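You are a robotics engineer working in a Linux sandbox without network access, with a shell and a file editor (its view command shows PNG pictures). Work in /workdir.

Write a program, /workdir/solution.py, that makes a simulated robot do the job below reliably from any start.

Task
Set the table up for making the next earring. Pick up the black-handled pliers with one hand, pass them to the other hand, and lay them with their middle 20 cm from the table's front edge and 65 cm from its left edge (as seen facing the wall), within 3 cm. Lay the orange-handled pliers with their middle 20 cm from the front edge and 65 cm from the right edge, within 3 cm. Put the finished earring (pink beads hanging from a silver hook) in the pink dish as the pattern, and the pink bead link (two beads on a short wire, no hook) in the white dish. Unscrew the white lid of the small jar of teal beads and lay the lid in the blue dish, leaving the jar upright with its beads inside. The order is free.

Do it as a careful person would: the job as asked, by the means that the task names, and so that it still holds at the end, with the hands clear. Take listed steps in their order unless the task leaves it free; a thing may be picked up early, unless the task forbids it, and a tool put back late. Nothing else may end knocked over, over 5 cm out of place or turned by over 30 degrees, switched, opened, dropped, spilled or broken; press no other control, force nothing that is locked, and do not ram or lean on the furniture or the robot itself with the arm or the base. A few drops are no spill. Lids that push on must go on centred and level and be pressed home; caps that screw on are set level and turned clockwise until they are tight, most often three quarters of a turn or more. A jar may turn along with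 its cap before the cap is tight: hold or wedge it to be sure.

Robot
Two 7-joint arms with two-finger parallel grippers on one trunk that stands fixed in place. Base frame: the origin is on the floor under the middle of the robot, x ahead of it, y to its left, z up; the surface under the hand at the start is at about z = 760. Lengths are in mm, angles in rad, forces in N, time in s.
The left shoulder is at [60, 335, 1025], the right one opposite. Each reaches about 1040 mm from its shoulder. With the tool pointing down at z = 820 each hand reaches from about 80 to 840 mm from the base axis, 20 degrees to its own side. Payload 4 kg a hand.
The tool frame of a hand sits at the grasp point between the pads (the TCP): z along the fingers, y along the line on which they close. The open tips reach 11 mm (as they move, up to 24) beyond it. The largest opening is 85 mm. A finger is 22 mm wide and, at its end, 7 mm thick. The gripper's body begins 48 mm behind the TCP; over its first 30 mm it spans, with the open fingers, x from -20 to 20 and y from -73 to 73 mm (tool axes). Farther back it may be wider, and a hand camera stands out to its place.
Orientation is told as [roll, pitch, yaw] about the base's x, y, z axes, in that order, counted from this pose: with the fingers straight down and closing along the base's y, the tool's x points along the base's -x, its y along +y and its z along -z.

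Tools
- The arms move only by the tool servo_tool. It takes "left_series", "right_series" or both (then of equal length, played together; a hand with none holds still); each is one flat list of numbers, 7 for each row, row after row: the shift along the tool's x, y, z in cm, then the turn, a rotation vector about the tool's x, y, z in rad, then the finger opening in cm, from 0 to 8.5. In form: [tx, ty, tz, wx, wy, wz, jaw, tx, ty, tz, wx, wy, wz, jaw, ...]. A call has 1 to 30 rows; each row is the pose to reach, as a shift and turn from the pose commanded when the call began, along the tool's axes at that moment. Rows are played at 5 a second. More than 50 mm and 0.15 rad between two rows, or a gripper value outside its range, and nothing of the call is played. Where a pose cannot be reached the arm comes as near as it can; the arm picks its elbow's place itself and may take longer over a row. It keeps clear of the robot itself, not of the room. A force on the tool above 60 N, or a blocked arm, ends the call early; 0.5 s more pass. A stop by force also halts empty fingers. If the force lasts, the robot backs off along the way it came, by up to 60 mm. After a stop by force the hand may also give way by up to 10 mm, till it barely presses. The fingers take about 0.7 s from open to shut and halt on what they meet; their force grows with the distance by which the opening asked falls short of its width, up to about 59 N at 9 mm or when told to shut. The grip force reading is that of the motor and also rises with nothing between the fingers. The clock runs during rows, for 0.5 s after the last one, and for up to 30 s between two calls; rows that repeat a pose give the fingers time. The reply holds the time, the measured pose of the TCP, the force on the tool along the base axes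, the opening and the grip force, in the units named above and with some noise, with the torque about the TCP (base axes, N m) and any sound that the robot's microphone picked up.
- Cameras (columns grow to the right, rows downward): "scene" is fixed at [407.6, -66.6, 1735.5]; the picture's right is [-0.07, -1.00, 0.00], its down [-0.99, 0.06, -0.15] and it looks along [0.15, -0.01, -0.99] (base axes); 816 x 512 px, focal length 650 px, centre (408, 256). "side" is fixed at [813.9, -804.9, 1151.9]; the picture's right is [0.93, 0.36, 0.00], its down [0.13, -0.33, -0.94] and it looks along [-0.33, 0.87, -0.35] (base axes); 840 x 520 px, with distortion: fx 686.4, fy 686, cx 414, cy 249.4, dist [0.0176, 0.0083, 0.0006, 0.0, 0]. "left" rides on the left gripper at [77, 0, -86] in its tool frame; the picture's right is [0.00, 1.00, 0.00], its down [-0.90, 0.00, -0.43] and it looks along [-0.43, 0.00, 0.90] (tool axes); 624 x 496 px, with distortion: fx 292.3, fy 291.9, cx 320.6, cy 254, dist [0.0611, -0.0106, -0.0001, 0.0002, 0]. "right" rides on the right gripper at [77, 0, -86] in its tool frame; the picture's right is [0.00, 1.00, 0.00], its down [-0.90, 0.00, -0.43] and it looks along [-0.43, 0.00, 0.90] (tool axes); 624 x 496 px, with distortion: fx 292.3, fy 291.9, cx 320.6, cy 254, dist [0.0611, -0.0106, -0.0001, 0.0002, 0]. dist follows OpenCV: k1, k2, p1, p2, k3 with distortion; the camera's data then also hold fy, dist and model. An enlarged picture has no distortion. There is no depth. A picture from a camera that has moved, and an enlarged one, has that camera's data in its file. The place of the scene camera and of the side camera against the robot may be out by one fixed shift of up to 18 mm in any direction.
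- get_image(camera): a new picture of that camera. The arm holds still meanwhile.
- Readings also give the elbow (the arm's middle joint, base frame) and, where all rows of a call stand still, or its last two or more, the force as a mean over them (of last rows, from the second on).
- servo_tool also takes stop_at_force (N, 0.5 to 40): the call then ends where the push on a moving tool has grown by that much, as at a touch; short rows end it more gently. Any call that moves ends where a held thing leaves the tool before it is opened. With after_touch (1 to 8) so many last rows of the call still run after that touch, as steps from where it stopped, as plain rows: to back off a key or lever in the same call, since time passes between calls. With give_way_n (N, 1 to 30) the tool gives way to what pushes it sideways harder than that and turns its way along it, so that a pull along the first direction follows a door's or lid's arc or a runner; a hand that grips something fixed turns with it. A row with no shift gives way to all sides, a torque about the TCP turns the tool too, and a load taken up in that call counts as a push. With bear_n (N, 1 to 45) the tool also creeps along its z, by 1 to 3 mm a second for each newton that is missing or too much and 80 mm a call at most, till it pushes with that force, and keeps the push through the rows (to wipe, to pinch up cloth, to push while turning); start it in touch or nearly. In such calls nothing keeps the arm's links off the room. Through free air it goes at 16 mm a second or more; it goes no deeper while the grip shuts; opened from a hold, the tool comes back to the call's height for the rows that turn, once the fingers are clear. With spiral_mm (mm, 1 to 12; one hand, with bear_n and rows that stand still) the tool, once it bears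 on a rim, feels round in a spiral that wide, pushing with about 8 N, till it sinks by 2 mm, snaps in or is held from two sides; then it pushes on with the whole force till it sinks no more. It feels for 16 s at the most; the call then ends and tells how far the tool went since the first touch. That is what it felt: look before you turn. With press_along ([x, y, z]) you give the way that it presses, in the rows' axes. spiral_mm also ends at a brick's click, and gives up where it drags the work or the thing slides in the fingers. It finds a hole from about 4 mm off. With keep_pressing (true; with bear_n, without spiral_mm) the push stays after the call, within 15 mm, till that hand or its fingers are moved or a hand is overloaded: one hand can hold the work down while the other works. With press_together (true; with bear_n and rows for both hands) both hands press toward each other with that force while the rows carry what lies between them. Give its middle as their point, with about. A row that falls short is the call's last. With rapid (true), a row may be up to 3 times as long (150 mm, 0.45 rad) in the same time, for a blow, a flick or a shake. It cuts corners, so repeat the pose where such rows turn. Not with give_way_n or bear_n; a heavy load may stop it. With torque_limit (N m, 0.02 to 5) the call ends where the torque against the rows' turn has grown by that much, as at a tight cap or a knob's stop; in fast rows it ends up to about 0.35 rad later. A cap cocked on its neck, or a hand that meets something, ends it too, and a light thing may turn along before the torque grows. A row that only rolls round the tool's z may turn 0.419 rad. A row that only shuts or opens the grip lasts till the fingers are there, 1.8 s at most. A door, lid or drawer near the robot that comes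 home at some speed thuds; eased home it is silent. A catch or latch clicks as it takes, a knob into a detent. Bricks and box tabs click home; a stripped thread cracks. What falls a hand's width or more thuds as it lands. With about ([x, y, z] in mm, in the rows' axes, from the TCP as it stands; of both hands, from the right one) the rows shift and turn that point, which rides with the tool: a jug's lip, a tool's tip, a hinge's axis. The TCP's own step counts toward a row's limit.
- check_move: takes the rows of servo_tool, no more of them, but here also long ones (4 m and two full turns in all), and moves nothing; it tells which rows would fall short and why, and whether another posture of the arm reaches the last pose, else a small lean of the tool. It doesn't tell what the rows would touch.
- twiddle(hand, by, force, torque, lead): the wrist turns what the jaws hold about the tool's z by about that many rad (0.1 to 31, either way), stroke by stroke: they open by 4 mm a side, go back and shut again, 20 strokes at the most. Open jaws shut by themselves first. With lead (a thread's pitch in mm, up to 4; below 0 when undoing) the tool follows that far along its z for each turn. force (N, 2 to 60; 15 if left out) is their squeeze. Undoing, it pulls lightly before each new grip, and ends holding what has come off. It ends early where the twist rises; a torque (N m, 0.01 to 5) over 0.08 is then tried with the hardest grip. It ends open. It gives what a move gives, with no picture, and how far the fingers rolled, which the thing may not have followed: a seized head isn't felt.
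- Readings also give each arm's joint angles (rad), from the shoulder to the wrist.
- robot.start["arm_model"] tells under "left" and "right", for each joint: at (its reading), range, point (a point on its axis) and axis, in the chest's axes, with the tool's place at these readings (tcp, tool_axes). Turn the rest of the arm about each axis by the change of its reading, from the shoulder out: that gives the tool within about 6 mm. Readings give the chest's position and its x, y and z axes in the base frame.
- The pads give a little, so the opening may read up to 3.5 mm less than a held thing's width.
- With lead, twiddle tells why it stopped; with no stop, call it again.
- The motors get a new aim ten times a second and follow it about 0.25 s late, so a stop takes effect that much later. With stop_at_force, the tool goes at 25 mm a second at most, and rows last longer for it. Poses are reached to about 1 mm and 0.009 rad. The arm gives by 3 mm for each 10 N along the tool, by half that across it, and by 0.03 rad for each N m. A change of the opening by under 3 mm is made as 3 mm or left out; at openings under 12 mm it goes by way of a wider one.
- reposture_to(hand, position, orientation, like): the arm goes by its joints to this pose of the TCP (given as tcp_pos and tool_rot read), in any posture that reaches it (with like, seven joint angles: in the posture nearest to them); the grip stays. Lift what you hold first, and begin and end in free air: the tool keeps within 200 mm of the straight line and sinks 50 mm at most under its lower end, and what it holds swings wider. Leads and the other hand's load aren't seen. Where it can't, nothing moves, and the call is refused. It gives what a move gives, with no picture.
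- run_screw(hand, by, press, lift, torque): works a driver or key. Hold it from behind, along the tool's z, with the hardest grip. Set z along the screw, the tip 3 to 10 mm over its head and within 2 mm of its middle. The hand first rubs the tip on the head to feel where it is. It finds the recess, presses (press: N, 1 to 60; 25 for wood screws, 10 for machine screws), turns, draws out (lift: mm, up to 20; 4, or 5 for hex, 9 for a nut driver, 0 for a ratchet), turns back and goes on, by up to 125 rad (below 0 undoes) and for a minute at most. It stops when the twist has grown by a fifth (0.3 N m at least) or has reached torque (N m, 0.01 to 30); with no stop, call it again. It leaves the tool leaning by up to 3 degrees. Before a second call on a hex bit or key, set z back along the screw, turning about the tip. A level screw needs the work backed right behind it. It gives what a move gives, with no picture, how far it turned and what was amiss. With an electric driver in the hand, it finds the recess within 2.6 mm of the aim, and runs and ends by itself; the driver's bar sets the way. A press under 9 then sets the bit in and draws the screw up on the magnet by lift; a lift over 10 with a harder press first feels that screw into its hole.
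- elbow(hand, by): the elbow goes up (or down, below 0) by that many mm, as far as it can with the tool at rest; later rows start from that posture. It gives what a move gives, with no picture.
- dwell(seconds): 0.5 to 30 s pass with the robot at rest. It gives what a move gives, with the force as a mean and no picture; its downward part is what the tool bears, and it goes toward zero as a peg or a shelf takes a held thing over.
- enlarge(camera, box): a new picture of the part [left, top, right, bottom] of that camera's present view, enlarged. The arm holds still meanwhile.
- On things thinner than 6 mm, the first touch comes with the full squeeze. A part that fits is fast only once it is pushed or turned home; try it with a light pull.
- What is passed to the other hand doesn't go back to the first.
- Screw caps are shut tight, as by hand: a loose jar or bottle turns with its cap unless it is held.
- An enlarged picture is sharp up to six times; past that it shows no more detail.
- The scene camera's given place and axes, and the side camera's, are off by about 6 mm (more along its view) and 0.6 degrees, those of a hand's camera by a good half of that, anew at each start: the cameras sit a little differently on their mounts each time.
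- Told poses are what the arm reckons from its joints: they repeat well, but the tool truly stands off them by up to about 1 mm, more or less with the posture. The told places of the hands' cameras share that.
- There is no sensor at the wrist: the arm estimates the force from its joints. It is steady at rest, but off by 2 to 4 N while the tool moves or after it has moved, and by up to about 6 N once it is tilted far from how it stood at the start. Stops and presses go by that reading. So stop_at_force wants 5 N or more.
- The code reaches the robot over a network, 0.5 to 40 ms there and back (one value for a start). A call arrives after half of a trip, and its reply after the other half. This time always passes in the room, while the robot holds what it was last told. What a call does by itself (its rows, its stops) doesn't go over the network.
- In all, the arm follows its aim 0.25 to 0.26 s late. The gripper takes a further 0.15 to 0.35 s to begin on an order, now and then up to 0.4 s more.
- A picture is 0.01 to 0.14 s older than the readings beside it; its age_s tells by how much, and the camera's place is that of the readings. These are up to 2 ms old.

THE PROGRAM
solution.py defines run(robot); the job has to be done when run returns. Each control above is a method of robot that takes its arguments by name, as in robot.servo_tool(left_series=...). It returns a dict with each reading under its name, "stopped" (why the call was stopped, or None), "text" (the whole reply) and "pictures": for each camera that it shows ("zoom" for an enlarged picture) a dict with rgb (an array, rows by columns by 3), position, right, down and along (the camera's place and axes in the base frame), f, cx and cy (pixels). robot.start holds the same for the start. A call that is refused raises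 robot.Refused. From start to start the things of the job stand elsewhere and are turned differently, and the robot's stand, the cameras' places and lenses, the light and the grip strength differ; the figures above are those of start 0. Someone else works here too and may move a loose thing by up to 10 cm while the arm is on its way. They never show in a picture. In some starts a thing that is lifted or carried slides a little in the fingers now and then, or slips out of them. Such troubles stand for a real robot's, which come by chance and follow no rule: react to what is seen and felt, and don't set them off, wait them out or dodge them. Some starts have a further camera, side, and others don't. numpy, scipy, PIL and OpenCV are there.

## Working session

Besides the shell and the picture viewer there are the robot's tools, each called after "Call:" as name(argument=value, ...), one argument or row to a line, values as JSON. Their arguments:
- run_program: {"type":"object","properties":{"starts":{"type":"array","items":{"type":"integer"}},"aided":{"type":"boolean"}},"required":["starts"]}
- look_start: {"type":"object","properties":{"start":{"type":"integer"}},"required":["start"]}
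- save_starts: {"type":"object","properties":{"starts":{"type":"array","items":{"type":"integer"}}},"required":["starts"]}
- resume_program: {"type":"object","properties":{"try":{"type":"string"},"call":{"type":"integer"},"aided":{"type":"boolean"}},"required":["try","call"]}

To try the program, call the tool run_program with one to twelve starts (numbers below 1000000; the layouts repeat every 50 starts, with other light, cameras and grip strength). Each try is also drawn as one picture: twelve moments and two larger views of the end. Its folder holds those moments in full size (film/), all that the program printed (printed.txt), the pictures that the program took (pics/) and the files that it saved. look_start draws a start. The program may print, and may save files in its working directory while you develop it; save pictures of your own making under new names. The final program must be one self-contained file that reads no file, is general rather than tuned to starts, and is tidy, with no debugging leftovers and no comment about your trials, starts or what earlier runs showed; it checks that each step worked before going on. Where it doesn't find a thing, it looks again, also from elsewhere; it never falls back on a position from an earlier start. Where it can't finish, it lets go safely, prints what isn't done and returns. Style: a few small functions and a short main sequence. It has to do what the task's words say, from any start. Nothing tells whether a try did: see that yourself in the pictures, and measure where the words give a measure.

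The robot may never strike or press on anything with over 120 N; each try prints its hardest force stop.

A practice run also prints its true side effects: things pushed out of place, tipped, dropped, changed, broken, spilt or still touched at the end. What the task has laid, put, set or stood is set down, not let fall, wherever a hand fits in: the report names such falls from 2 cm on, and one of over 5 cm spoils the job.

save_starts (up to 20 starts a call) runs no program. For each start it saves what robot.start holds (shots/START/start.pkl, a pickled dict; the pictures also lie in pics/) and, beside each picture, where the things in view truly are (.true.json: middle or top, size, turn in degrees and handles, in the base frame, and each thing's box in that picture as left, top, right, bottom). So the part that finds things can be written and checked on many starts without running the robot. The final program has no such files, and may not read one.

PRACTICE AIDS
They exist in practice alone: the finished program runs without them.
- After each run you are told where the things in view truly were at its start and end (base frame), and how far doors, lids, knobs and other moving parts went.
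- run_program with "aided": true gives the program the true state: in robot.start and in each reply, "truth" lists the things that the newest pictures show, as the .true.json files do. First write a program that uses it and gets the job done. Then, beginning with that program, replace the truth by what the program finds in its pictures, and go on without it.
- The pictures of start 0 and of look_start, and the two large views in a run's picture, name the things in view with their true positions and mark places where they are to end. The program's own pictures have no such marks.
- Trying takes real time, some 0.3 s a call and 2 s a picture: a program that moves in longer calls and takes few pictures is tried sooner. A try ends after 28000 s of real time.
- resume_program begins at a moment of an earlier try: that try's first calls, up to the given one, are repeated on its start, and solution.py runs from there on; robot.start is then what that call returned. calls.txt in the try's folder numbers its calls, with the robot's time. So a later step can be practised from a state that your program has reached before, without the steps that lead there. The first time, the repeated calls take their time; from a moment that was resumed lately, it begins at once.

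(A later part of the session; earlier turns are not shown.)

```bash
cd /workdir/dev; wc -l p*.py; cat p4_bench.py
```

```text
  318 p1_motion.py
   97 p2_vision.py
  218 p3_find.py
  264 p4_bench.py
  202 p5_handle.py
  331 p6_steps.py
   16 pv.py
 1446 total


# ---------------------------------------------------------------- the table and what is on it

CARRY = 85.0
CAMERA, SIGHT = np.array([77.0, 0.0, -86.0]), np.array([-0.174, 0.0, 0.985])
# Places to search, from the table's left and front edges: a grid, then a wider one between its points.
SEARCH = [*itertools.product((640, 860, 420, 1080), (180, 390, 600)),
          *itertools.product((1190, 970, 750, 530, 310), (490, 280))]


def sight_pose(point, axes):
    """The pose at carrying height from which the hand's camera sees the point just past the fingers."""
    ray, camera = axes @ SIGHT, axes @ CAMERA
    return point + ray * (CARRY + 25 + camera[2]) / ray[2] - camera, axes


def disc(radius):
    return cv2.getStructuringElement(cv2.MORPH_ELLIPSE, (2 * radius + 1,) * 2)


class Ground:
    """A map, in cells of 1 mm, of how high the things seen by the hands' cameras may be."""
    ORIGIN = np.array([-400, -1400])

    def __init__(self):
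        self.heights = np.zeros((2000, 2800), np.uint8)

    def patch(self, centre, radius):
        x, y = np.rint(centre[:2]).astype(int) - self.ORIGIN
        return self.heights[x - radius:x + radius + 1, y - radius:y + radius + 1]

    def note(self, picture, centre, rounds):
        view = View(picture, np.rint(centre), 170, 1.0, 3)
        inner = ndimage.binary_erosion(view.valid, iterations=5)
        tone = np.where(view.valid[..., None], view.tone, 0)
        marks = np.abs(tone - blur(tone, 2)).max(2) > 0.07
        coloured = np.uint8(np.ptp(blur(tone, 1), axis=2) > 0.25) & (tone.max(2) > -0.9)
        bulky = cv2.morphologyEx(coloured, cv2.MORPH_OPEN, disc(9))
        heights = np.max([4 * marks, 12 * (coloured | (tone.max(2) < -0.9)), 65 * bulky], 0)
        for xy in rounds:
            heights[view.near(xy, DISH_RADIUS + 6)] = 0
        self.patch(centre, 170)[inner] = heights[inner]

    def erase(self, points):
        for xy in points:
            self.patch(xy, 6)[:] = 0

    def crowding(self, centre, places):
        """A function that tells how much a set of points near `centre` gets in the way of things."""
        guess = self.patch(centre, 260).astype(np.float32)
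        corner = np.rint(centre[:2]) - 260
        xy = corner + np.moveaxis(np.indices(guess.shape), 0, -1)
        sure = np.minimum(guess, 20)
        for name, seen in places.items():
            r = np.linalg.norm(xy - seen.xy, axis=-1)
            if name in DISHES:
                sure[r < 41] = np.interp(r[r < 41], [25, 38], [DISH_FLOOR, DISH_HEIGHT])
            elif name == "jar":
                sure[r < 24] = JAR_HEIGHT
        layers = np.stack([cv2.dilate(image, disc(margin)) for image, margin in
                           ((sure, 1), (sure, 4), (sure, 10), (guess, 6))], -1)

        def cost(points):
            points = points[points[:, 2] < TABLE + 70]
            x, y = np.clip(np.rint(points[:, :2] - corner).astype(int), 0, 520).T
            depth = (layers[x, y] - np.maximum(points[:, 2:] - TABLE, 0)).max(0, initial=0)
            return np.minimum(depth / 8, 1) @ [3.0, 0.8, 0.2, 0.3]
        return cost


class Bench:
    """The robot at its table, and where the things were last seen."""

    def __init__(self, robot):
        readings = dict(robot.start)
        self.robot = robot
        self.arms = [Arm(robot, name, readings) for name in ("left", "right")]
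        self.ground = Ground()
        self.corners, self.places, self.history, self.stock = {}, {}, {}, {}
        self.blocked, self.fruitless, self.searches = [], Counter(), 2

    def other(self, arm):
        return self.arms[arm is self.arms[0]]

    def table_point(self, from_front, from_side, side):
        """The point this far from the front edge and from the left (1) or right (-1) edge."""
        inward = bearing(self.corners[-side] - self.corners[side])
        return self.corners[side] + from_side * unit(inward) + from_front * unit(inward + side * np.pi / 2)

    def withdraw(self, arm):
        """Frees an empty hand from whatever is between its fingers and lifts it."""
        if arm.load is None and arm.read("grip_force") > 3:
            arm.grip(min(arm.read("opening") + 14, OPEN))
        if arm.position[2] < TABLE + CARRY + 10:
            arm.rise(TABLE + CARRY + 25 - arm.position[2])

    def park(self, arm):
        position = np.array([430.0, 50 + 520 * arm.side, 1040])
        if np.linalg.norm(arm.position - position) > 20:
            self.withdraw(arm)
            arm.jaw = arm.jaw if arm.load else OPEN
            arm.travel(position, attitude(1.2 * arm.side, 0.44))
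            arm.unwind()

    def bring(self, arm, pose, then=()):
        """Makes way for this arm and brings it to a pose over the table."""
        self.park(self.other(arm))
        self.withdraw(arm)
        arm.jaw = arm.jaw if arm.load else OPEN
        arm.travel(*pose, then=then)

    def picture(self, arm, enlarged=None):
        """What the hand's camera sees, or the part `enlarged` of that; the hands are masked out."""
        if enlarged is None:
            picture = self.robot.get_image(camera=arm.name)["pictures"][arm.name]
        else:
            picture = self.robot.enlarge(camera=arm.name, box=[int(b) for b in enlarged])["pictures"]["zoom"]
        picture = remount(picture, arm.mount)
        solids = arm.solids()[:13] + self.other(arm).solids() + carried_solids(arm)
        picture = dict(picture, free=uncovered(picture, solids))
        keep(picture)  #DEV
        return picture

    def close_up(self, arm, picture, point, size):
        """An enlarged picture of `size` round a point of the hand's present picture."""
        half = size * picture["f"] / ((point - picture["position"]) @ picture["along"]) * np.array([0.63, 0.5])
        centre = np.clip(project(picture, point), half, picture["rgb"].shape[1::-1] - half)
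        return self.picture(arm, [*(centre - half), *(centre + half)])

    def glance(self, arm, xy):
        """Takes a picture and notes the dishes and the clutter round `xy`."""
        picture = self.picture(arm)
        dishes = [(name, seen) for name, seen in find_dishes(picture, xy, 190) if name in DISHES]
        self.places.update(dishes[::-1])
        self.ground.note(picture, xy, [seen.xy for _, seen in dishes])
        log('glance', arm.name, xy.round(), [(n, s.xy.round(1).tolist(), round(float(s.score), 2)) for n, s in dishes])  #DEV
        return picture

    def look_pose(self, arm, xy, least_tilt, aside):
        """A pose to look from; toward the back, where tall things stand, the hand leans in from the front."""
        if xy[0] > self.corners[1][0] + 520:
            least_tilt, aside = max(least_tilt, 0.55), 0.0
        options = itertools.product((0, 0.6, -0.6, 1.2, -1.2, 1.8, -1.8), (0.35, 0.55, 0.75, 0.95, 1.1))
        for turn, tilt in sorted(options, key=lambda option: 0.2 * abs(option[0] - aside) + option[1]):
            pose = arm.ducked(*sight_pose(above(xy, 0), attitude(arm.outward(xy) + turn, tilt)))
            if tilt >= least_tilt and arm.posture(*pose)[1] > 0.12:
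                return pose
        return None

    def look(self, xy, arms=None, least_tilt=0.0, aside=0.0):
        """Brings the handiest camera over a place, if need be turned `aside`; gives its arm."""
        def effort(arm):
            return np.linalg.norm(arm.shoulder[:2] - xy) - 150 * (arm.position[2] < 1020)

        for arm in sorted(arms or self.arms, key=effort):
            pose = self.look_pose(arm, xy, least_tilt, aside)
            if pose:
                self.bring(arm, pose)
                return arm
        return None

    def spot(self, arm, name, xy):
        """The thing, if the hand's camera shows it from where it is."""
        picture = self.glance(arm, xy)
        found = recognise(name, picture, xy, 190)
        if name in BEADS:
            specks = [s for s in found if s.score > 0.085 or s.score > 0.04 and np.linalg.norm(s.xy - xy) < 12]
            found = self.tell_beads(arm, picture, name, sorted(specks, key=lambda s: np.linalg.norm(s.xy - xy)))
        elif name == "jar":
            # Glare on the glass can hide the beads, so it also counts where an earlier view put the jar.
            found = [seen for seen in found if shows_teal(picture, seen.xy)
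                     or name in self.places and np.linalg.norm(seen.xy - self.places[name].xy) < 30]
        log('spot', name, [(s.xy.round(1).tolist(), round(np.degrees(s.yaw)), round(float(s.score), 2)) for s in found])  #DEV
        if found:
            self.places[name] = found[0]
        return found[0] if found else None

    def tell_beads(self, arm, picture, name, specks):
        """Enlarges the specks till one is the thing; once the other pair of beads is sorted, any pair left is."""
        filled = [self.places[dish].xy for other, dish in BEADS.items()
                  if other != name and other in self.history and dish in self.places]
        for speck in [s for s in specks if all(np.linalg.norm(s.xy - xy) > DISH_RADIUS for xy in filled)][:4]:
            pairs = bead_pairs(self.close_up(arm, picture, above(speck.xy, 3), 76), speck.xy)
            pairs = {name if filled else kind: seen for kind, seen in pairs
                     if all(np.linalg.norm(seen.xy - xy) > DISH_RADIUS for xy in filled)}
            self.places.update(pairs)
            if name in pairs:
                return [pairs[name]]
        return []

    def overview(self, names):
        """Where the fixed camera suggests these things are, with the empty hands out of its way."""
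        for arm in self.arms:
            if arm.load is None:
                self.park(arm)
        picture = self.robot.get_image(camera="scene")["pictures"]["scene"]
        keep(picture)  #DEV
        return {name: recognise(name, picture, self.table_point(380, 750, 1), 560) for name in names}

    def leads(self, name):
        """Places to look for a thing: where it was, where the fixed camera suggests, then all over."""
        if name in self.places:
            yield self.places[name].xy
        if self.fruitless[name] < self.searches:
            for seen in self.overview([name])[name][:4]:
                yield seen.xy
            for from_side, from_front in SEARCH:
                yield self.table_point(from_front, from_side, 1)

    def find(self, name, arms=None):
        """Looks at the thing from close by, in each new search from another side; gives the arm that is over it."""
        for xy in self.leads(name):
            for _ in range(3):
                arm = self.look(xy, arms, 0.75 * (name == "jar"), aside=(0, 0.6, -0.6)[self.fruitless[name] % 3])
                seen = arm and self.spot(arm, name, xy)
                if not seen:
                    break
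                if np.linalg.norm(seen.xy - xy) < 60:
                    return arm
                xy = seen.xy
        self.places.pop(name, None)
        self.fruitless[name] += 1
        raise Trouble(f"the {name} was not found")


def calibrate(bench, arm, corner):
    """Checks the hand's camera against its fingertips, seen before bare table; gives a picture of the corner."""
    axes = attitude(arm.side * np.pi / 2, 0.44)
    for from_front, from_side in ((135, 70), (135, 150), (160, 230), (135, 70)):
        arm.travel(above(corner + [from_front, -from_side * arm.side], 235) - axes @ CAMERA, axes)
        picture, opening = bench.picture(arm), float(arm.read("opening"))
        tips = {side: bench.close_up(arm, picture, arm.position + arm.axes @ [0, side * opening / 2, 11], 34)
                for side in (-1, 1)}
        mount = fit_mount(tips, arm.position, arm.axes, opening)
        log('mount', mount)  #DEV
        if np.all(np.abs(mount) < [10, 10, 20, 0.025]):
            arm.mount = mount
            break
    return remount(picture, arm.mount)


def take_stock(bench, names):
    stock = {name: found[0] for name, found in bench.overview(names).items() if found}
    log('stock', {n: s.xy.round().tolist() for n, s in stock.items()})  #DEV
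    return stock


def survey(bench):
    """Measures the table's front corners with the hands' cameras, and takes stock of the things."""
    for arm in bench.arms:
        bench.park(arm)
    for arm in bench.arms:
        arm.mount = np.zeros(4)
        rough = table_corner(bench.picture(arm), np.array([300.0, 50 + 750 * arm.side]), arm.side, 220)
        if rough is None:
            raise Trouble("the table's corner was not found")
        exact = table_corner(calibrate(bench, arm, rough), rough, arm.side, 40)
        bench.corners[arm.side] = rough if exact is None else exact
        bench.park(arm)
    for arm in bench.arms:
        arm.cabinet = bench.table_point(CABINET_FRONT, 750, 1)[0]
    bench.places.update(take_stock(bench, [*DISHES, *PLIERS, "jar"]))
    return True
```

```bash
cd /workdir/dev; cat p3_find.py
```

```text
# ---------------------------------------------------------------- recognising things

DEBUG = False  #DEV
Seen = namedtuple("Seen", "xy yaw score")
Pliers = namedtuple("Pliers", "handle nose middles colour")

# Pliers lie with the pivot at the origin and the nose along x; `handle` is the left one's centre line,
# and `middles` are the middle of the whole tool and that of the half that carries the pivot.
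PLIERS = {
    "black pliers": Pliers(
        along([(-25, 20), (-34.5, 30), (-43.5, 36.5), (-53.5, 41.2), (-63.5, 44), (-74.5, 45.4), (-83, 45.2)], 16),
        30, np.array([(-30, 0), (-33, -21)]), (-0.33, -0.33, -0.33, 0.6)),
    "orange pliers": Pliers(
        along([(-17, 11.8), (-27, 13.4), (-37, 17.5), (-47, 22), (-57, 25.8), (-67, 28), (-77, 28.8), (-83, 28.4)], 16),
        37, np.array([(-25, 0), (-25.5, -12)]), (1.0, -0.4, -0.6, 0.4))}
# The earring's hook from its hinge, which is 8 mm from the middle of the two beads.
HOOK = along([(3.5, 0), (8, 0), (10.5, 3), (13.8, 4.5), (16.6, 3.2), (17.4, -0.4), (16, -7.4), (17.5, -14.5)], 30)
BEADS = {"earring": "pink dish", "link": "white dish"}
DISHES = ("pink dish", "white dish", "blue dish")
DISH_RADIUS, DISH_HEIGHT, DISH_FLOOR = 39.5, 23.0, 3.0
LID_RADIUS, LID_HEIGHT, JAR_HEIGHT = 22.3, 12.0, 61.0


def blur(image, sigma):
    return cv2.GaussianBlur(np.asarray(image, np.float32), (0, 0), sigma)


def grain(picture):
    """The size of a pixel on the table."""
    return float(np.clip((picture["position"][2] - TABLE) / picture["f"], 0.6, 1.5))


def peaks(view, score, least, apart):
    """The best places of a score map, as indices."""
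    tops = np.argwhere((score > least) & (score == ndimage.maximum_filter(score, int(apart / view.cell))))
    return sorted(map(tuple, tops), key=lambda k: -score[k])[:12]


def table_corner(picture, guess, side, radius):
    """The table's front corner on this side: where it is brighter than the floor along both edges."""
    view = View(picture, guess, radius + 150, 1.5, 0)
    light, inner = view.mix(0.33, 0.33, 0.33), ndimage.binary_erosion(view.valid, iterations=6)
    steps = []
    for axis, sign in ((0, 1), (1, -side)):
        step = sign * ndimage.gaussian_filter(light, 1.5, order=np.eye(2, dtype=int)[axis]) * inner
        inward = 1 if axis else -side
        mean = ndimage.uniform_filter1d(np.tanh(step / 0.1), 81, axis=1 - axis, origin=-40 * inward)
        steps.append(np.maximum(mean, 0))
    score = steps[0] * steps[1] * view.near(guess, radius)
    best = np.unravel_index(np.argmax(score), score.shape)
    log('corner', side, view.xy[best].round(1), score[best])  #DEV
    return view.xy[best] if score[best] > 0.05 else None


def rings(view, radius, least):
    """Circles of this radius, scored by the share of their rim that shows as a sharp edge."""
    tone = blur(view.tone, 0.7)
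    slope = cv2.Sobel(tone, cv2.CV_32F, 0, 1) + 1j * cv2.Sobel(tone, cv2.CV_32F, 1, 0)
    inner = ndimage.binary_erosion(view.valid, iterations=4)
    if not inner.any():
        return []
    energy = (np.abs(slope) ** 2).sum(2)
    window = int(5 / view.cell) | 3
    crest = energy - ndimage.minimum_filter(energy, window)
    crest /= ndimage.maximum_filter(energy, window) + 3 * np.median(energy[inner]) + 0.002
    edges = (slope ** 2).sum(2) / (energy + 1e-9) * np.sqrt(crest) * inner
    span = np.arange(-int(radius / view.cell) - 3, int(radius / view.cell) + 4) * view.cell
    offsets = span[:, None] + 1j * span
    rim = np.exp(-((np.abs(offsets) - radius) / max(view.cell, 1.0)) ** 2)
    kernel = rim * np.exp(2j * np.angle(offsets)) / rim.sum()
    score = sum(cv2.filter2D(np.float32(part(edges)), -1, np.float32(part(kernel)), borderType=cv2.BORDER_CONSTANT)
                for part in (np.real, np.imag))
    return [Seen(view.xy[k], 0.0, score[k]) for k in peaks(view, score, least, radius)]


def glaze(view, xy, inner, outer):
    """The colour of a pale, ring-shaped patch: pink, blue, white or None."""
    tones = view.tone[view.near(xy, outer) & ~view.near(xy, inner) & view.valid]
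    if len(tones) < 30 or np.percentile(tones.max(1), 12) < -0.75:
        return None
    red, green, blue = np.median(tones, 0)
    if DEBUG: print('     glaze', xy, np.round([red - green, blue - red, green, np.percentile(tones.max(1), 12)], 2))  #DEV
    if abs(red - green) < 0.07:
        return "white" if abs(blue - red) < 0.17 else None
    return "pink" if 0.07 < red - green < 0.35 else "blue" if blue - red > 0.07 else None


def find_dishes(picture, centre, radius):
    view = View(picture, centre, radius, grain(picture), DISH_HEIGHT)
    return [(f"{glaze(view, ring.xy, 28, 38)} dish", ring) for ring in rings(view, DISH_RADIUS, 0.42)]


def find_lids(picture, centre, radius, height):
    """White discs of the lid's size whose top is even and not in deep shade."""
    view = View(picture, centre, radius, grain(picture), height)
    light = blur(view.mix(0.33, 0.33, 0.33), 1 / view.cell)
    tops = [(ring, light[view.near(ring.xy, 18)]) for ring in rings(view, LID_RADIUS, 0.33 if height > 30 else 0.45)]
    return [ring for ring, top in tops
            if glaze(view, ring.xy, 0, 19) == "white" and top.std() - 0.2 * top.mean() < 0.07]


def shows_teal(picture, xy):
    """Whether teal beads are seen in the lower half of a jar that stands here."""
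    foot = above(xy + 17 * unit(np.arange(12) * np.pi / 6).T, 3)
    jar = uncovered(picture, [np.r_[foot, foot + 30 * UP]]) == 0
    tones = np.log(blur(picture["rgb"], 0.7)[jar] + 8) - table_tone(picture["rgb"][picture["free"] > 0])
    return np.sum((tones @ [-1, 0.5, 0.5] > 0.055) & (tones[:, 1] < -0.1)) > 0.04 * len(tones)


def pliers_marks(kind):
    """Points on the handles (weight above 0) and beside them (below 0)."""
    handle = PLIERS[kind].handle
    across = np.gradient(handle, axis=0) @ [[0, 1], [-1, 0]]
    across /= np.linalg.norm(across, axis=1, keepdims=True)
    offsets, weights = (0, -2.5, 2.5, -8, 8, -12, 12), (1 / 3,) * 3 + (-1 / 4,) * 4
    points = np.concatenate([handle + offset * across for offset in offsets])
    return np.concatenate([points, points * [1, -1]]), np.tile(np.repeat(weights, len(handle)), 2) / (2 * len(handle))


def handle_colour(view, kind):
    *mix, least = PLIERS[kind].colour
    return np.clip((view.mix(*mix) - least) / 0.4, 0, 1)


def fit_pliers(view, kind, xy, yaw):
    """The pliers' pose, starting from a rough one."""
    points, weights = pliers_marks(kind)
    evidence, pose = handle_colour(view, kind), np.r_[xy, 50 * yaw]
    for sigma in (4.0, 1.2):
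        image = blur(evidence, sigma / view.cell)
        fit = minimize(lambda p: -view.sample(image, placed(points, p[:2], p[2] / 50)) @ weights, pose,
                       method="Nelder-Mead", options=dict(initial_simplex=pose + sigma * np.eye(4, 3), xatol=0.05))
        pose = fit.x
    return Seen(pose[:2], wrap(pose[2] / 50), -fit.fun)


def find_pliers(picture, centre, radius, kind):
    view = View(picture, centre, radius, 2.5, 7)
    evidence = blur(handle_colour(view, kind), 0.8)
    points, weights = pliers_marks(kind)
    yaws, scores = np.linspace(-np.pi, np.pi, 48, endpoint=False), []
    for yaw in yaws:
        kernel = np.zeros((65, 65), np.float32)
        np.add.at(kernel, tuple(np.rint(placed(points + [50, 0], 0, yaw) / view.cell + 32).astype(int).T), weights)
        scores.append(cv2.filter2D(evidence, -1, kernel, borderType=cv2.BORDER_CONSTANT))
    best, fine = yaws[np.argmax(scores, 0)], View(picture, centre, radius, grain(picture), 7)
    fits = [fit_pliers(fine, kind, view.xy[k] + 50 * unit(best[k]), best[k])
            for k in peaks(view, np.max(scores, 0), 0.25, 50)[:4]]
    return sorted((f for f in fits if f.score > 0.58), key=lambda f: -f.score)


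def pinkness(view):
    """How much pinker than its surroundings each place is."""
    pink, stride = view.mix(0.5, -1, 0.5), max(int(2 / view.cell), 1)
    ground = ndimage.median_filter(pink[::stride, ::stride], int(18 / (stride * view.cell)) | 1)
    return pink - cv2.resize(ground, pink.shape[::-1])


def pink_specks(picture, centre, radius):
    """Places that may be two pink beads side by side on plain ground, the likeliest first."""
    view = View(picture, centre, radius, 1.0, 3)
    pink = blur(pinkness(view), 1.0) * (blur(view.mix(0, -1, 1), 1.5) > -0.03)
    pair = np.max([np.minimum(view.sample(pink, view.xy + 3 * unit(a)), view.sample(pink, view.xy - 3 * unit(a)))
                   for a in np.arange(6) * np.pi / 6], 0)
    mottled = blur(np.abs(view.tone - blur(view.tone, 3)).max(2) > 0.1, 11)
    plain = np.clip(6 * ((0.55 if grain(picture) < 1.2 else 0.33) - mottled), 0, 1)
    score = np.minimum(blur(pair, 0.7), pink * 1.5) * plain
    return [Seen(view.xy[k], 0.0, score[k]) for k in peaks(view, score, 0.03, 16)]


def bead_blobs(view, beads):
    """The middle and the axis of each patch that has the shape and the colour of two pink beads."""
    labels, count = ndimage.label(ndimage.binary_dilation(beads, iterations=7))
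    for label in range(1, count + 1):
        patch = beads & (labels == label)
        if patch.sum() < 100:
            continue
        xy, (spread, axes) = view.xy[patch].mean(0), np.linalg.eigh(np.cov(view.xy[patch].T))
        width, length = np.sqrt(spread)
        tone, ground = np.median(view.tone[patch], 0), np.median(view.tone[view.near(xy, 16) & view.valid])
        if DEBUG: print('     blob', xy, width, length, tone, ground)  #DEV
        if 0.8 < width < 1.9 and 2.5 < length < 4.1 and tone @ [0.5, -1, 0.5] > 0.1 and tone[1] < ground - 0.2:
            yield xy, bearing(axes[:, 1])


def bead_pairs(picture, centre, least_hook=0.45):
    """Earrings and links in a close picture; an earring's yaw points from its beads to its hinge."""
    view = View(picture, centre, 42, 0.2, 2.8)
    beads = ndimage.binary_closing(ndimage.binary_opening(blur(pinkness(view), 2) > 0.09, iterations=3), iterations=5)
    light = view.mix(0.33, 0.33, 0.33)
    wire = np.clip(blur(np.abs(blur(light, 0.8) - blur(light, 4)), 3) / 0.05 - 0.3, 0, 1)
    wire *= ndimage.binary_erosion(view.valid, iterations=10) & ~ndimage.binary_dilation(beads, iterations=5)
    hue = blur(view.tone - light[..., None], 3)
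    motley = (np.abs(hue - blur(hue, 15)).max(2) > 0.04) & (blur(view.mix(1, 0, -1) > 0.8, 15) < 0.03)
    found = []
    for xy, axis in bead_blobs(view, beads):
        loops = view.sample(wire, placed(list(itertools.product((-9, -8, 8, 9), (-1, 1))), xy, axis)).mean()
        if loops < 0.25 or motley[view.near(xy, 24) & ~view.near(xy, 8) & view.valid].mean() > 0.2:
            continue
        score, yaw = max((view.sample(wire, placed(HOOK * [1, flip], xy + 8 * unit(yaw), yaw + fold)).mean(), yaw)
                         for yaw in (axis, axis + np.pi) for flip in (1, -1) for fold in np.arange(-2.2, 2.2, 0.04))
        found.append(Seen(xy, wrap(yaw), score))
    # A hook may reach over to the link, so only the pair that it fits best is the earring.
    found.sort(key=lambda seen: -seen.score)
    return [("earring" if seen.score > least_hook and not rank else "link", seen) for rank, seen in enumerate(found)]


def recognise(name, picture, centre, radius):
    """Where the thing may be in this picture, the likeliest place first."""
    if name in PLIERS:
        return find_pliers(picture, centre, radius, name)
    if name in DISHES:
        return [seen for kind, seen in find_dishes(picture, centre, radius) if kind == name]
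    if name in BEADS:
        return pink_specks(picture, centre, radius)
    return find_lids(picture, centre, radius, JAR_HEIGHT if name == "jar" else LID_HEIGHT)
```

```bash
cd /workdir/dev; cat p5_handle.py; cat p6_steps.py
```

```text
# ---------------------------------------------------------------- taking and putting

# A way to hold a thing: the pads' lowest corner in the thing's own frame, the hand's heading against the
# thing's yaw, its tilt, the width between the pads, and the opening with which the hand comes and goes.
Hold = namedtuple("Hold", "corner turn tilt width opening")
# A hand with such a hold, with the thing at `xy`, turned by `yaw` and `lift` over the table.
Plan = namedtuple("Plan", "cost arm hold xy yaw lift")
YAWS = np.linspace(-np.pi, np.pi, 24, endpoint=False)


def hand_pose(hold, xy, yaw, lift):
    axes = attitude(yaw + hold.turn, hold.tilt)
    corner = above(placed(hold.corner[:2], xy, yaw), lift + hold.corner[2])
    return corner - axes @ [-11, 0, tip_reach(hold.width)], axes


def bead_holds(name):
    """Beads are taken by the one away from the hook, just ahead of the pads' corner; the squarer, the surer."""
    tilts = np.arange(0.15, 1.0, 0.1)
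    leans = list(zip(tilts, np.interp(tilts, [0.15, 0.35, 0.55, 0.95], [3.2, 2.5, 1.5, 0.8])))
    for end, skew in itertools.product((0, np.pi), (0, 0.25, -0.25, 0.5, -0.5)):
        upright = 9.0 if name == "link" else 3.2 if end else 18.8
        for tilt, ahead in leans + [(0.0, upright)]:
            hold = Hold((*([-3, 0] - ahead * unit(end + skew)), 0), end + skew, tilt, 5.7, 14 + 10 * abs(skew))
            yield 0.5 * tilt + 2.5 * tilt ** 2 + 4.5 * abs(skew), hold


def handle_hold(name, side, index, toward_nose, tilt, depth=0.0):
    """Pliers are taken by one handle."""
    handle = PLIERS[name].handle * [1, side] - [0, side * (name == "orange pliers")]
    turn = bearing(handle[index - 1] - handle[index + 1]) + np.pi * (not toward_nose)
    return Hold((*(handle[index] - (0.75 - tilt) * 15 * unit(turn)), -depth), turn, tilt, 10.0, 26.0)


def pliers_holds(name):
    for side, index, toward_nose, tilt in itertools.product((1, -1), (8, 10), (True, False), (0.3, 0.55, 0.75)):
        yield 0.4 * tilt, handle_hold(name, side, index, toward_nose, tilt)


def outline(name):
    """Points that cover a thing, in its own plane."""
    if name in PLIERS:
        half = along([(PLIERS[name].nose, 5), (0, 0), *PLIERS[name].handle], 40)
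        lines = np.concatenate([half, half * [1, -1]])
    else:
        lines = np.concatenate([unit(YAWS).T * radius for radius in (6, 17)])
    return np.concatenate([lines + 5 * unit(angle) for angle in YAWS[::4]])


def carried_solids(arm):
    if arm.load is None:
        return []
    name, hold = arm.load
    position, axes = hand_pose(hold, np.zeros(2), 0.0, 0.0)
    cube = np.array(list(itertools.product((-5, 5), (-5, 5), (-3, 14))))
    points = above(outline(name), 0)[:, None] + cube
    return list(arm.position + (points - position) @ axes @ arm.axes.T)


def approach(plan):
    """The poses to look from, to hover at and to work at."""
    position, axes = hand_pose(*plan[2:])
    point = above(placed(plan.hold.corner[:2], plan.xy, plan.yaw), plan.lift)
    sight = sight_pose(point, attitude(plan.yaw + plan.hold.turn, min(plan.hold.tilt, 0.75)))
    return plan.arm.ducked(*sight), plan.arm.ducked(position + CARRY * UP, axes), (position, axes)


def awkwardness(arm, point, heading):
    return 0.08 * wrap(heading - arm.outward(point)) ** 2


def choose(bench, plans, inertia):
    """The cheapest plan within reach, counting what the hand would come near and how far it has to turn."""
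    crowding = bench.ground.crowding(plans[0].xy, bench.places)
    points = {opening: box_points(hand_boxes(opening), 7).reshape(-1, 3) for opening in {p.hold.opening for p in plans}}

    def cost(plan):
        position, axes = hand_pose(*plan[2:])
        awkward = awkwardness(plan.arm, position, plan.yaw + plan.hold.turn)
        sight = approach(plan)[0]
        shift = min(np.linalg.norm(sight[0] - plan.arm.position) / 2000, 0.2)
        shift += inertia * (not alike(sight, plan.arm.pose))
        blocked = 2 * sum(alike((position, axes), pose) for pose in bench.blocked)
        return plan.cost + awkward + shift + blocked + crowding(position + points[plan.hold.opening] @ axes.T)

    for plan in sorted((p._replace(cost=cost(p)) for p in plans), key=lambda p: p.cost):
        position, axes = hand_pose(*plan[2:])
        clear = np.allclose(plan.arm.ducked(position + 20 * UP, axes)[0][:2], position[:2])
        if clear and all(plan.arm.posture(*pose)[1] > 0.12 for pose in approach(plan)):
            log('plan %.2f' % plan.cost, plan.arm.name, np.round(plan.hold.corner, 1), np.round(plan.hold[1:], 2), np.round(plan.xy, 1), round(np.degrees(plan.yaw)))  #DEV
            return plan
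    raise Trouble("no way to reach it")


def line_up(bench, plans, watched):
    """Plans, looks again from the planned approach, and plans anew, till the plan stands; then hovers."""
    for attempt in range(5):
        plan = choose(bench, plans(), inertia=0.6 * attempt)
        sight, hover, work = approach(plan)
        if attempt and alike(sight, plan.arm.pose):
            plan.arm.jaw = plan.arm.jaw if plan.arm.load else plan.hold.opening
            plan.arm.travel(*hover, then=[work])
            return plan
        bench.bring(plan.arm, sight, then=[hover, work])
        if watched is None:
            bench.glance(plan.arm, plan.xy)
        elif not bench.spot(plan.arm, watched, bench.places[watched].xy):
            bench.find(watched, [plan.arm] if plan.arm.load else None)
    raise Trouble("things keep moving")


def close_on(arm, width):
    opening = arm.jaw
    arm.grip(max(width - 9, 2.5))
    if not arm.holds(width):
        arm.grip(opening)
        raise Trouble("the fingers closed on nothing")


def pick(bench, name, holds, arm_costs):
    """Takes the thing from the table; gives the arm that has it."""
    def plans():
        seen = bench.places[name]
        return [Plan(cost + extra, arm, hold, seen.xy, seen.yaw, 0.0)
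                for cost, hold in holds for arm, extra in arm_costs.items()]

    plan = line_up(bench, plans, name)
    arm, hold = plan.arm, plan.hold
    growth = tip_reach(hold.width) - tip_reach(hold.opening)
    height = arm.lower(hand_pose(*plan[2:])[0] - growth * UP)
    if height > 2:
        bench.blocked.append(hand_pose(*plan[2:]))
    if height > 14:
        raise Trouble("something is in the way")
    arm.rise(growth + 0.3)
    close_on(arm, hold.width)
    arm.load = (name, hold)
    bench.ground.erase(placed(outline(name), plan.xy, plan.yaw))
    arm.rise(CARRY)
    return arm


def release(bench, plan):
    arm, (name, _) = plan.arm, plan.arm.load
    arm.load = None
    arm.grip(plan.hold.opening)
    bench.places[name] = Seen(plan.xy, plan.yaw, 1.0)
    arm.rise(CARRY)


def set_down(bench, plan):
    """Lowers the load till it touches and lets go; a push would squeeze beads out, so they stop just short."""
    name, position = plan.arm.load[0], hand_pose(*plan[2:])[0]
    dangling = 16 * (name in BEADS)
    if plan.arm.lower(position, 6 + dangling, 3.4 if name in BEADS else -6) > 12 + dangling:
        raise Trouble("something is in the way")
    plan.arm.rise(0.6)
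    release(bench, plan)


def miss(name, xy, yaw, goal):
    """How far the thing's middle is from the goal, at the most."""
    middles = PLIERS[name].middles if name in PLIERS else [(0, 0)]
    return np.linalg.norm(placed(middles, xy, yaw) - goal, axis=1).max()


def layings(bench, name, goal, slack):
    """Poses (cost, xy, yaw) that bring the thing's middle to within `slack` of the goal."""
    crowding = bench.ground.crowding(goal, bench.places)
    middle, points = PLIERS[name].middles.mean(0) if name in PLIERS else np.zeros(2), outline(name)
    for yaw, *offset in itertools.product(YAWS, *[np.linspace(-slack, slack, 11)] * 2):
        xy = goal + placed(offset - middle, 0, yaw)
        share = miss(name, xy, yaw, goal) / slack
        if share <= 1:
            yield 0.7 * share ** 3 + 2 * crowding(above(placed(points, xy, yaw), 0)), xy, yaw


def lay(bench, arm, goal, slack, dearest=6.5):
    """Lays the arm's load on free table at the goal."""
    name, hold = arm.load
    hold, lift = hold._replace(opening=hold.width + 9), max(-hold.corner[2], 0)
    plan = line_up(bench, lambda: [Plan(cost, arm, hold, xy, yaw, lift)
                                   for cost, xy, yaw in layings(bench, name, goal, slack)], None)
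    if plan.cost > dearest:
        raise Trouble("there is no room to lay it like this")
    set_down(bench, plan)


def set_aside(bench, arm):
    """Lays the arm's load where both hands can reach it."""
    lay(bench, arm, bench.table_point(260, 760, 1), 90)


def over_dish(bench, arm, dish, lift, middle=(0, 0)):
    """Brings the arm's load over the middle of a dish."""
    _, hold = arm.load
    holds = [hold._replace(tilt=tilt) for tilt in {hold.tilt, 0.15, 0.35, 0.55, 0.75}]
    return line_up(bench, lambda: [
        Plan(2 * abs(h.tilt - hold.tilt), arm, h, bench.places[dish].xy - placed(middle, 0, yaw), yaw, lift)
        for h in holds for yaw in YAWS], dish)


# ---------------------------------------------------------------- the steps
# Each step first looks whether its part of the job stands done and says so; if not, it makes one try.

# The pliers go within SLACK of their goal; a dish nearer to it than DISH_CLEARANCE is slid, by LEEWAY at most.
SLACK, DISH_CLEARANCE, LEEWAY = 22.0, 65.0, 44.0
DISH_HOLD = Hold((-11, 0, 8), 0, 0.2, 20.0, 20.0)


def contents(bench, dish):
    """The pairs of beads that lie in the dish, by their kind; in doubt, a pair is of the kind that belongs there."""
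    arm = bench.find(dish)
    xy = bench.places[dish].xy
    picture = bench.close_up(arm, bench.picture(arm), above(xy, DISH_FLOOR), 90)
    pairs = bead_pairs(picture, xy, least_hook=0.3 if dish == BEADS["earring"] else 0.5)
    log('in dish', [(n, (s.xy - xy).round(1).tolist(), round(float(s.score), 2)) for n, s in pairs])  #DEV
    return {kind: seen for kind, seen in pairs if np.linalg.norm(seen.xy - xy) < 30}


def reaches(arm, xy):
    return any(all(arm.posture(above(xy, height), attitude(arm.outward(xy), tilt))[1] > 0.15 for height in (20, 150))
               for tilt in (0.15, 0.35, 0.75))


def sort_beads(bench, name):
    """Puts the earring or the link in its dish; if the other of the two lies there, that one is moved first."""
    dish = BEADS[name]
    if name in bench.history:
        pairs = contents(bench, dish)
        if list(pairs) == [name]:
            return True
        del bench.history[name]
        for stray in pairs.keys() - {name}:
            bench.history.pop(stray, None)
            bench.places[stray] = pairs[stray]
            sort_beads(bench, stray)
    if dish not in bench.places:
        bench.find(dish)
    bench.find(name)
    if np.linalg.norm(bench.places[name].xy - bench.places[dish].xy) < 30:
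        bench.history[name] = "sorted"
        return True
    costs = {arm: 0 if reaches(arm, bench.places[dish].xy) else 3 for arm in bench.arms}
    arm = pick(bench, name, list(bead_holds(name)), costs)
    if reaches(arm, bench.places[dish].xy):
        set_down(bench, over_dish(bench, arm, dish, DISH_FLOOR, middle=(5 * (name == "earring"), 0)))
        bench.history[name] = "sorted"
    else:
        set_aside(bench, arm)
    return False


def slide_dish(bench, dish, goal):
    """Draws a dish a little away from a goal, with the fingertips inside it; once only, unless it is moved since."""
    xy = bench.places[dish].xy
    left_at, drawn = bench.history.get(dish, (np.inf, 0.0))
    if np.linalg.norm(xy - left_at) < 20:
        return
    distance = min(DISH_CLEARANCE + 15 - np.linalg.norm(xy - goal), LEEWAY)
    crowding = bench.ground.crowding(xy, {n: s for n, s in bench.places.items() if n != dish})
    rim = above(DISH_RADIUS * unit(YAWS).T, 0)
    way = min((yaw for yaw in YAWS if np.linalg.norm(drawn + distance * unit(yaw)) < LEEWAY + 0.1),
              key=lambda yaw: crowding(rim + [*(xy + distance * unit(yaw)), 0])
              - np.linalg.norm(xy + distance * unit(yaw) - goal) / 10)
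    plan = line_up(bench, lambda: [Plan(0, arm, DISH_HOLD, bench.places[dish].xy, yaw, 0.0)
                                   for arm in bench.arms for yaw in (way, way + np.pi)], dish)
    if np.linalg.norm(plan.xy - xy) > 8:
        return
    arm, position, shift = plan.arm, hand_pose(*plan[2:])[0], distance * unit(way)
    bench.history[dish] = (xy, drawn)
    arm.move(position + 30 * UP)
    if not arm.move(position, step=3, stop_at_force=6):
        bench.history[dish] = (xy + shift, drawn + shift)
        arm.move(position + [*(shift + 11 * unit(way)), 0], step=4)
        arm.move(position + [*shift, 0])
    arm.rise(CARRY)
    bench.find(dish)


def make_room(bench, goal):
    """Looks at the goal, and slides a dish that stands on it just far enough."""
    bench.glance(bench.look(goal), goal)
    for dish in 3 * DISHES:
        if dish in bench.places and np.linalg.norm(bench.places[dish].xy - goal) < DISH_CLEARANCE:
            slide_dish(bench, dish, goal)


def meeting(giver, taker, hold, place):
    """The plan for the taking hand that leaves both arms the most room, with the pliers' middle over `place`."""
    name, given = giver.load

    def room(plan):
        poses = [(giver, hand_pose(given, *plan[3:]))] + [(taker, pose) for pose in approach(plan)]
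        return min(arm.posture(*pose)[1] for arm, pose in poses) - 0.1 * abs(wrap(plan.yaw + giver.side * np.pi / 2))

    middle = PLIERS[name].middles[0]
    return max((Plan(0, taker, hold, place - placed(middle, 0, yaw), yaw, CARRY) for yaw in YAWS), key=room)


def hand_over(bench, giver):
    """The other hand takes the pliers by their free handle, in the air; gives that hand's arm."""
    name, given = giver.load
    taker, place = bench.other(giver), bench.table_point(230, 750, 1)
    hold = handle_hold(name, -np.sign(given.corner[1]), 5, False, 0.65, depth=3)._replace(opening=32.0)
    plan = meeting(giver, taker, hold, place)
    xy, yaw, lift = plan[3:]
    bench.bring(giver, hand_pose(given, xy, yaw, lift))
    sight, hover, work = approach(plan)
    taker.travel(*sight, then=[hover, work])
    seen = fit_pliers(View(bench.picture(taker), place, 110, 0.6, lift + 7), name, xy, yaw)
    log('in hand', (seen.xy - xy).round(1), np.degrees(wrap(seen.yaw - yaw)).round(1), seen.score)  #DEV
    if seen.score < 0.35 or not giver.holds(given.width):
        raise Trouble("the pliers are not where the hand should have them")
    position, axes = hand_pose(hold, seen.xy, seen.yaw, lift)
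    taker.jaw = hold.opening
    taker.move(position + 45 * (UP - axes[:, 2]) / 2, axes)
    if taker.move(position, step=4, stop_at_force=6):
        raise Trouble("the second hand met something")
    close_on(taker, hold.width)
    giver.load, taker.load = None, (name, hold)
    bench.history[name] = taker
    giver.grip(given.opening)
    back = giver.position - 70 * giver.axes[:, 2]
    giver.move(back if giver.in_reach([(back, giver.axes, giver.jaw)]) else giver.position + 30 * UP)
    return taker


def lay_pliers(bench, name, side, passing=False):
    goal = bench.table_point(200, 650, side)
    taker = bench.history.get(name)
    if taker:
        bench.find(name)
        seen = bench.places[name]
        log('pliers off by', miss(name, seen.xy, seen.yaw, goal))  #DEV
        if miss(name, seen.xy, seen.yaw, goal) < SLACK + 3:
            return True
    make_room(bench, goal)
    bench.find(name)
    if passing and not taker:
        holds = [(0, handle_hold(name, handle, index, True, 0.75)) for handle in (1, -1) for index in (11, 12)]
        giver = pick(bench, name, holds, {bench.arms[1]: 0, bench.arms[0]: 1})
        lay(bench, hand_over(bench, giver), goal, SLACK, dearest=4.2)
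    else:
        arms = [taker] if passing else bench.arms
        arm = pick(bench, name, list(pliers_holds(name)), {arm: 0.2 * (arm.side != side) for arm in arms})
        bench.history[name] = arm
        lay(bench, arm, goal, SLACK)
    return False


JAR_HOLD = Hold((-5.5, 0, 2), 0, 0.95, 46.0, 66.0)
LID_HOLD = Hold((-2, 0, 3), 0, 0.6, 45.0, 57.0)
LID_LIFT = JAR_HEIGHT - LID_HEIGHT


def stroke(xy, heading, lift=LID_LIFT):
    """The poses of one stroke that turns the lid anticlockwise."""
    return [hand_pose(LID_HOLD, xy, heading + turn, lift) for turn in np.linspace(-0.5, 0.5, 10)]


def lid_sight(xy, heading):
    return sight_pose(above(xy, LID_LIFT), attitude(heading, LID_HOLD.tilt))


def hold_jar(bench):
    """One hand takes the jar low down, from a side that leaves the other hand room to turn the lid."""
    def turning_cost(arm, xy, heading):
        poses = [lid_sight(xy, heading), *stroke(xy, heading)[::3], *stroke(xy, heading, LID_LIFT + CARRY)[::3]]
        return awkwardness(arm, xy, heading) + 20 * any(arm.posture(*pose)[1] < 0.1 for pose in poses)

    def plans():
        xy = bench.places["jar"].xy
        return [Plan(turning_cost(bench.other(arm), xy, yaw + np.pi), arm, JAR_HOLD, xy, yaw, 0.0)
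                for arm in bench.arms for yaw in YAWS]

    plan = line_up(bench, plans, "jar")
    if plan.arm.move(hand_pose(*plan[2:])[0], step=4.5, stop_at_force=6):
        raise Trouble("something is in the way")
    close_on(plan.arm, JAR_HOLD.width)
    return plan


def held_lid(bench, arm, xy):
    """The middle of the lid on the jar that the other hand holds at `xy`."""
    picture = bench.picture(arm)
    view = View(dict(picture, free=np.ones_like(picture["free"])), xy, 45, grain(picture), JAR_HEIGHT)
    for seen in rings(view, LID_RADIUS, 0.33):
        log('lid', [((seen.xy - xy).round(1), seen.score)])  #DEV
        if np.linalg.norm(seen.xy - xy) < 12:
            return seen.xy
    raise Trouble("the lid is not where it should be")


def unscrew(bench):
    """Turns the lid stroke by stroke till a light pull lifts it; gives the arm that then has it."""
    held = hold_jar(bench)
    arm, heading = bench.other(held.arm), held.yaw + np.pi
    sight = lid_sight(held.xy, heading)
    arm.travel(*sight, then=stroke(held.xy, heading)[::3])
    xy = held_lid(bench, arm, held.xy)
    position, axes = stroke(xy, heading)[0]
    arm.jaw = LID_HOLD.opening
    arm.move(position + 35 * UP, axes)
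    if arm.move(position, step=4, stop_at_force=6):
        raise Trouble("the hand met something over the lid")
    bench.history["jar"] = "loosened"
    for count in range(24):
        poses = stroke(xy, heading, LID_LIFT + 0.4 * count)
        close_on(arm, LID_HOLD.width)
        offset = arm.position - poses[0][0]
        arm.play([(position + offset, axes, arm.jaw) for position, axes in poses[1:]])
        if not arm.move(arm.position + 14 * UP, step=1.5, stop_at_force=8) and arm.holds(LID_HOLD.width):
            arm.load = ("lid", LID_HOLD)
            arm.move(arm.position + 20 * UP - 30 * arm.axes[:, 2])
            arm.move(*sight)
            return arm
        arm.grip(LID_HOLD.opening)
        arm.play([(position, axes, arm.jaw) for position, axes in poses[::-1]])
    raise Trouble("the lid does not come off")


def lid_in_dish(bench, arm):
    xy = bench.places["blue dish"].xy
    picture = bench.picture(arm)
    lids = find_lids(picture, xy, 45, DISH_FLOOR + LID_HEIGHT)
    log('lid in dish', [((s.xy - xy).round(1), s.score) for s in lids])  #DEV
    return any(np.linalg.norm(seen.xy - xy) < 20 for seen in lids)


def move_lid(bench):
    """Brings the lid to the blue dish: from the jar, or from the table if it has come to lie there."""
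    if "jar" in bench.history:
        if lid_in_dish(bench, bench.find("blue dish")):
            return True
        jar = bench.places["jar"].xy
        if bench.spot(bench.look(jar, least_tilt=0.75), "jar", jar):
            del bench.history["jar"]
    if "jar" in bench.history:
        bench.find("lid")
        holds = [(tilt, Hold((*(-(2 if tilt > 0.5 else 7) * unit(turn)), 0), turn, tilt, 45.0, 57.0))
                 for turn in YAWS for tilt in (0.3, 0.6)]
        arm = pick(bench, "lid", holds, dict.fromkeys(bench.arms, 0))
    else:
        bench.find("blue dish")
        bench.find("jar")
        arm = unscrew(bench)
    plan = over_dish(bench, arm, "blue dish", DISH_FLOOR + 12)
    arm.lower(hand_pose(*plan[2:])[0])
    release(bench, plan._replace(hold=plan.hold._replace(opening=50.0)))
    return False


STEPS = {
    "put the earring in the pink dish": lambda bench: sort_beads(bench, "earring"),
    "put the bead link in the white dish": lambda bench: sort_beads(bench, "link"),
    "lay the orange pliers": lambda bench: lay_pliers(bench, "orange pliers", -1),
    "pass and lay the black pliers": lambda bench: lay_pliers(bench, "black pliers", 1, passing=True),
    "unscrew the lid and lay it in the blue dish": move_lid}


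# ---------------------------------------------------------------- the job

def clear_hands(bench):
    """Sets down whatever is still held and brings both hands out of the way."""
    for arm in sorted(bench.arms, key=lambda arm: -arm.position[2]):
        if arm.load and arm.gripping:
            set_aside(bench, arm)
        elif arm.load:
            bench.places[arm.load[0]] = Seen(arm.position[:2], 0.0, 0.0)
        arm.load = None
        bench.park(arm)
    return True


def let_go(bench):
    """The last resort: a load goes straight down till something bears it, and is left there."""
    for arm in bench.arms:
        if arm.load:
            arm.play(arm.line(above(arm.position, 0), arm.axes, 4.0), stop_at_force=6)
        arm.load = None
        bench.withdraw(arm)


def attempt(bench, step):
    try:
        return step(bench)
    except (Trouble, bench.robot.Refused) as trouble:
        log('TROUBLE', trouble)  #DEV
        print('trouble:', str(trouble)[:60])  #DEV
        return None


def free_hands(bench):
    if not any(attempt(bench, clear_hands) for _ in range(3)):
        attempt(bench, let_go)


def persist(bench, step):
    """Repeats a step till it finds its part done; after a trouble the hands are freed first."""
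    for _ in range(7):
        done = attempt(bench, step)
        if done:
            return True
        if done is None:
            free_hands(bench)
    return False


def at_rest(bench):
    """Whether the dishes and the pliers lie as they did when this was last asked."""
    before, bench.stock = bench.stock, take_stock(bench, [*DISHES, *PLIERS])
    return bool(before) and all(
        np.linalg.norm(seen.xy - before[name].xy) < 5 and abs(wrap(seen.yaw - before[name].yaw)) < 0.1
        for name, seen in bench.stock.items() if name in before)


def run(robot):
    bench, undone = Bench(robot), list(STEPS)
    if persist(bench, survey):
        # Later rounds check that all still stands and mend what doesn't, till nothing moves during one.
        for _ in range(4):
            bench.searches += 1
            undone = [name for name, step in STEPS.items()
                      if (not ONLY or any(word in name for word in ONLY)) and not log('=====', name)  #DEV
                      if not persist(bench, step)]
            if attempt(bench, at_rest):
                break
    free_hands(bench)
    for name in undone:
        print("Not done:", name)
```

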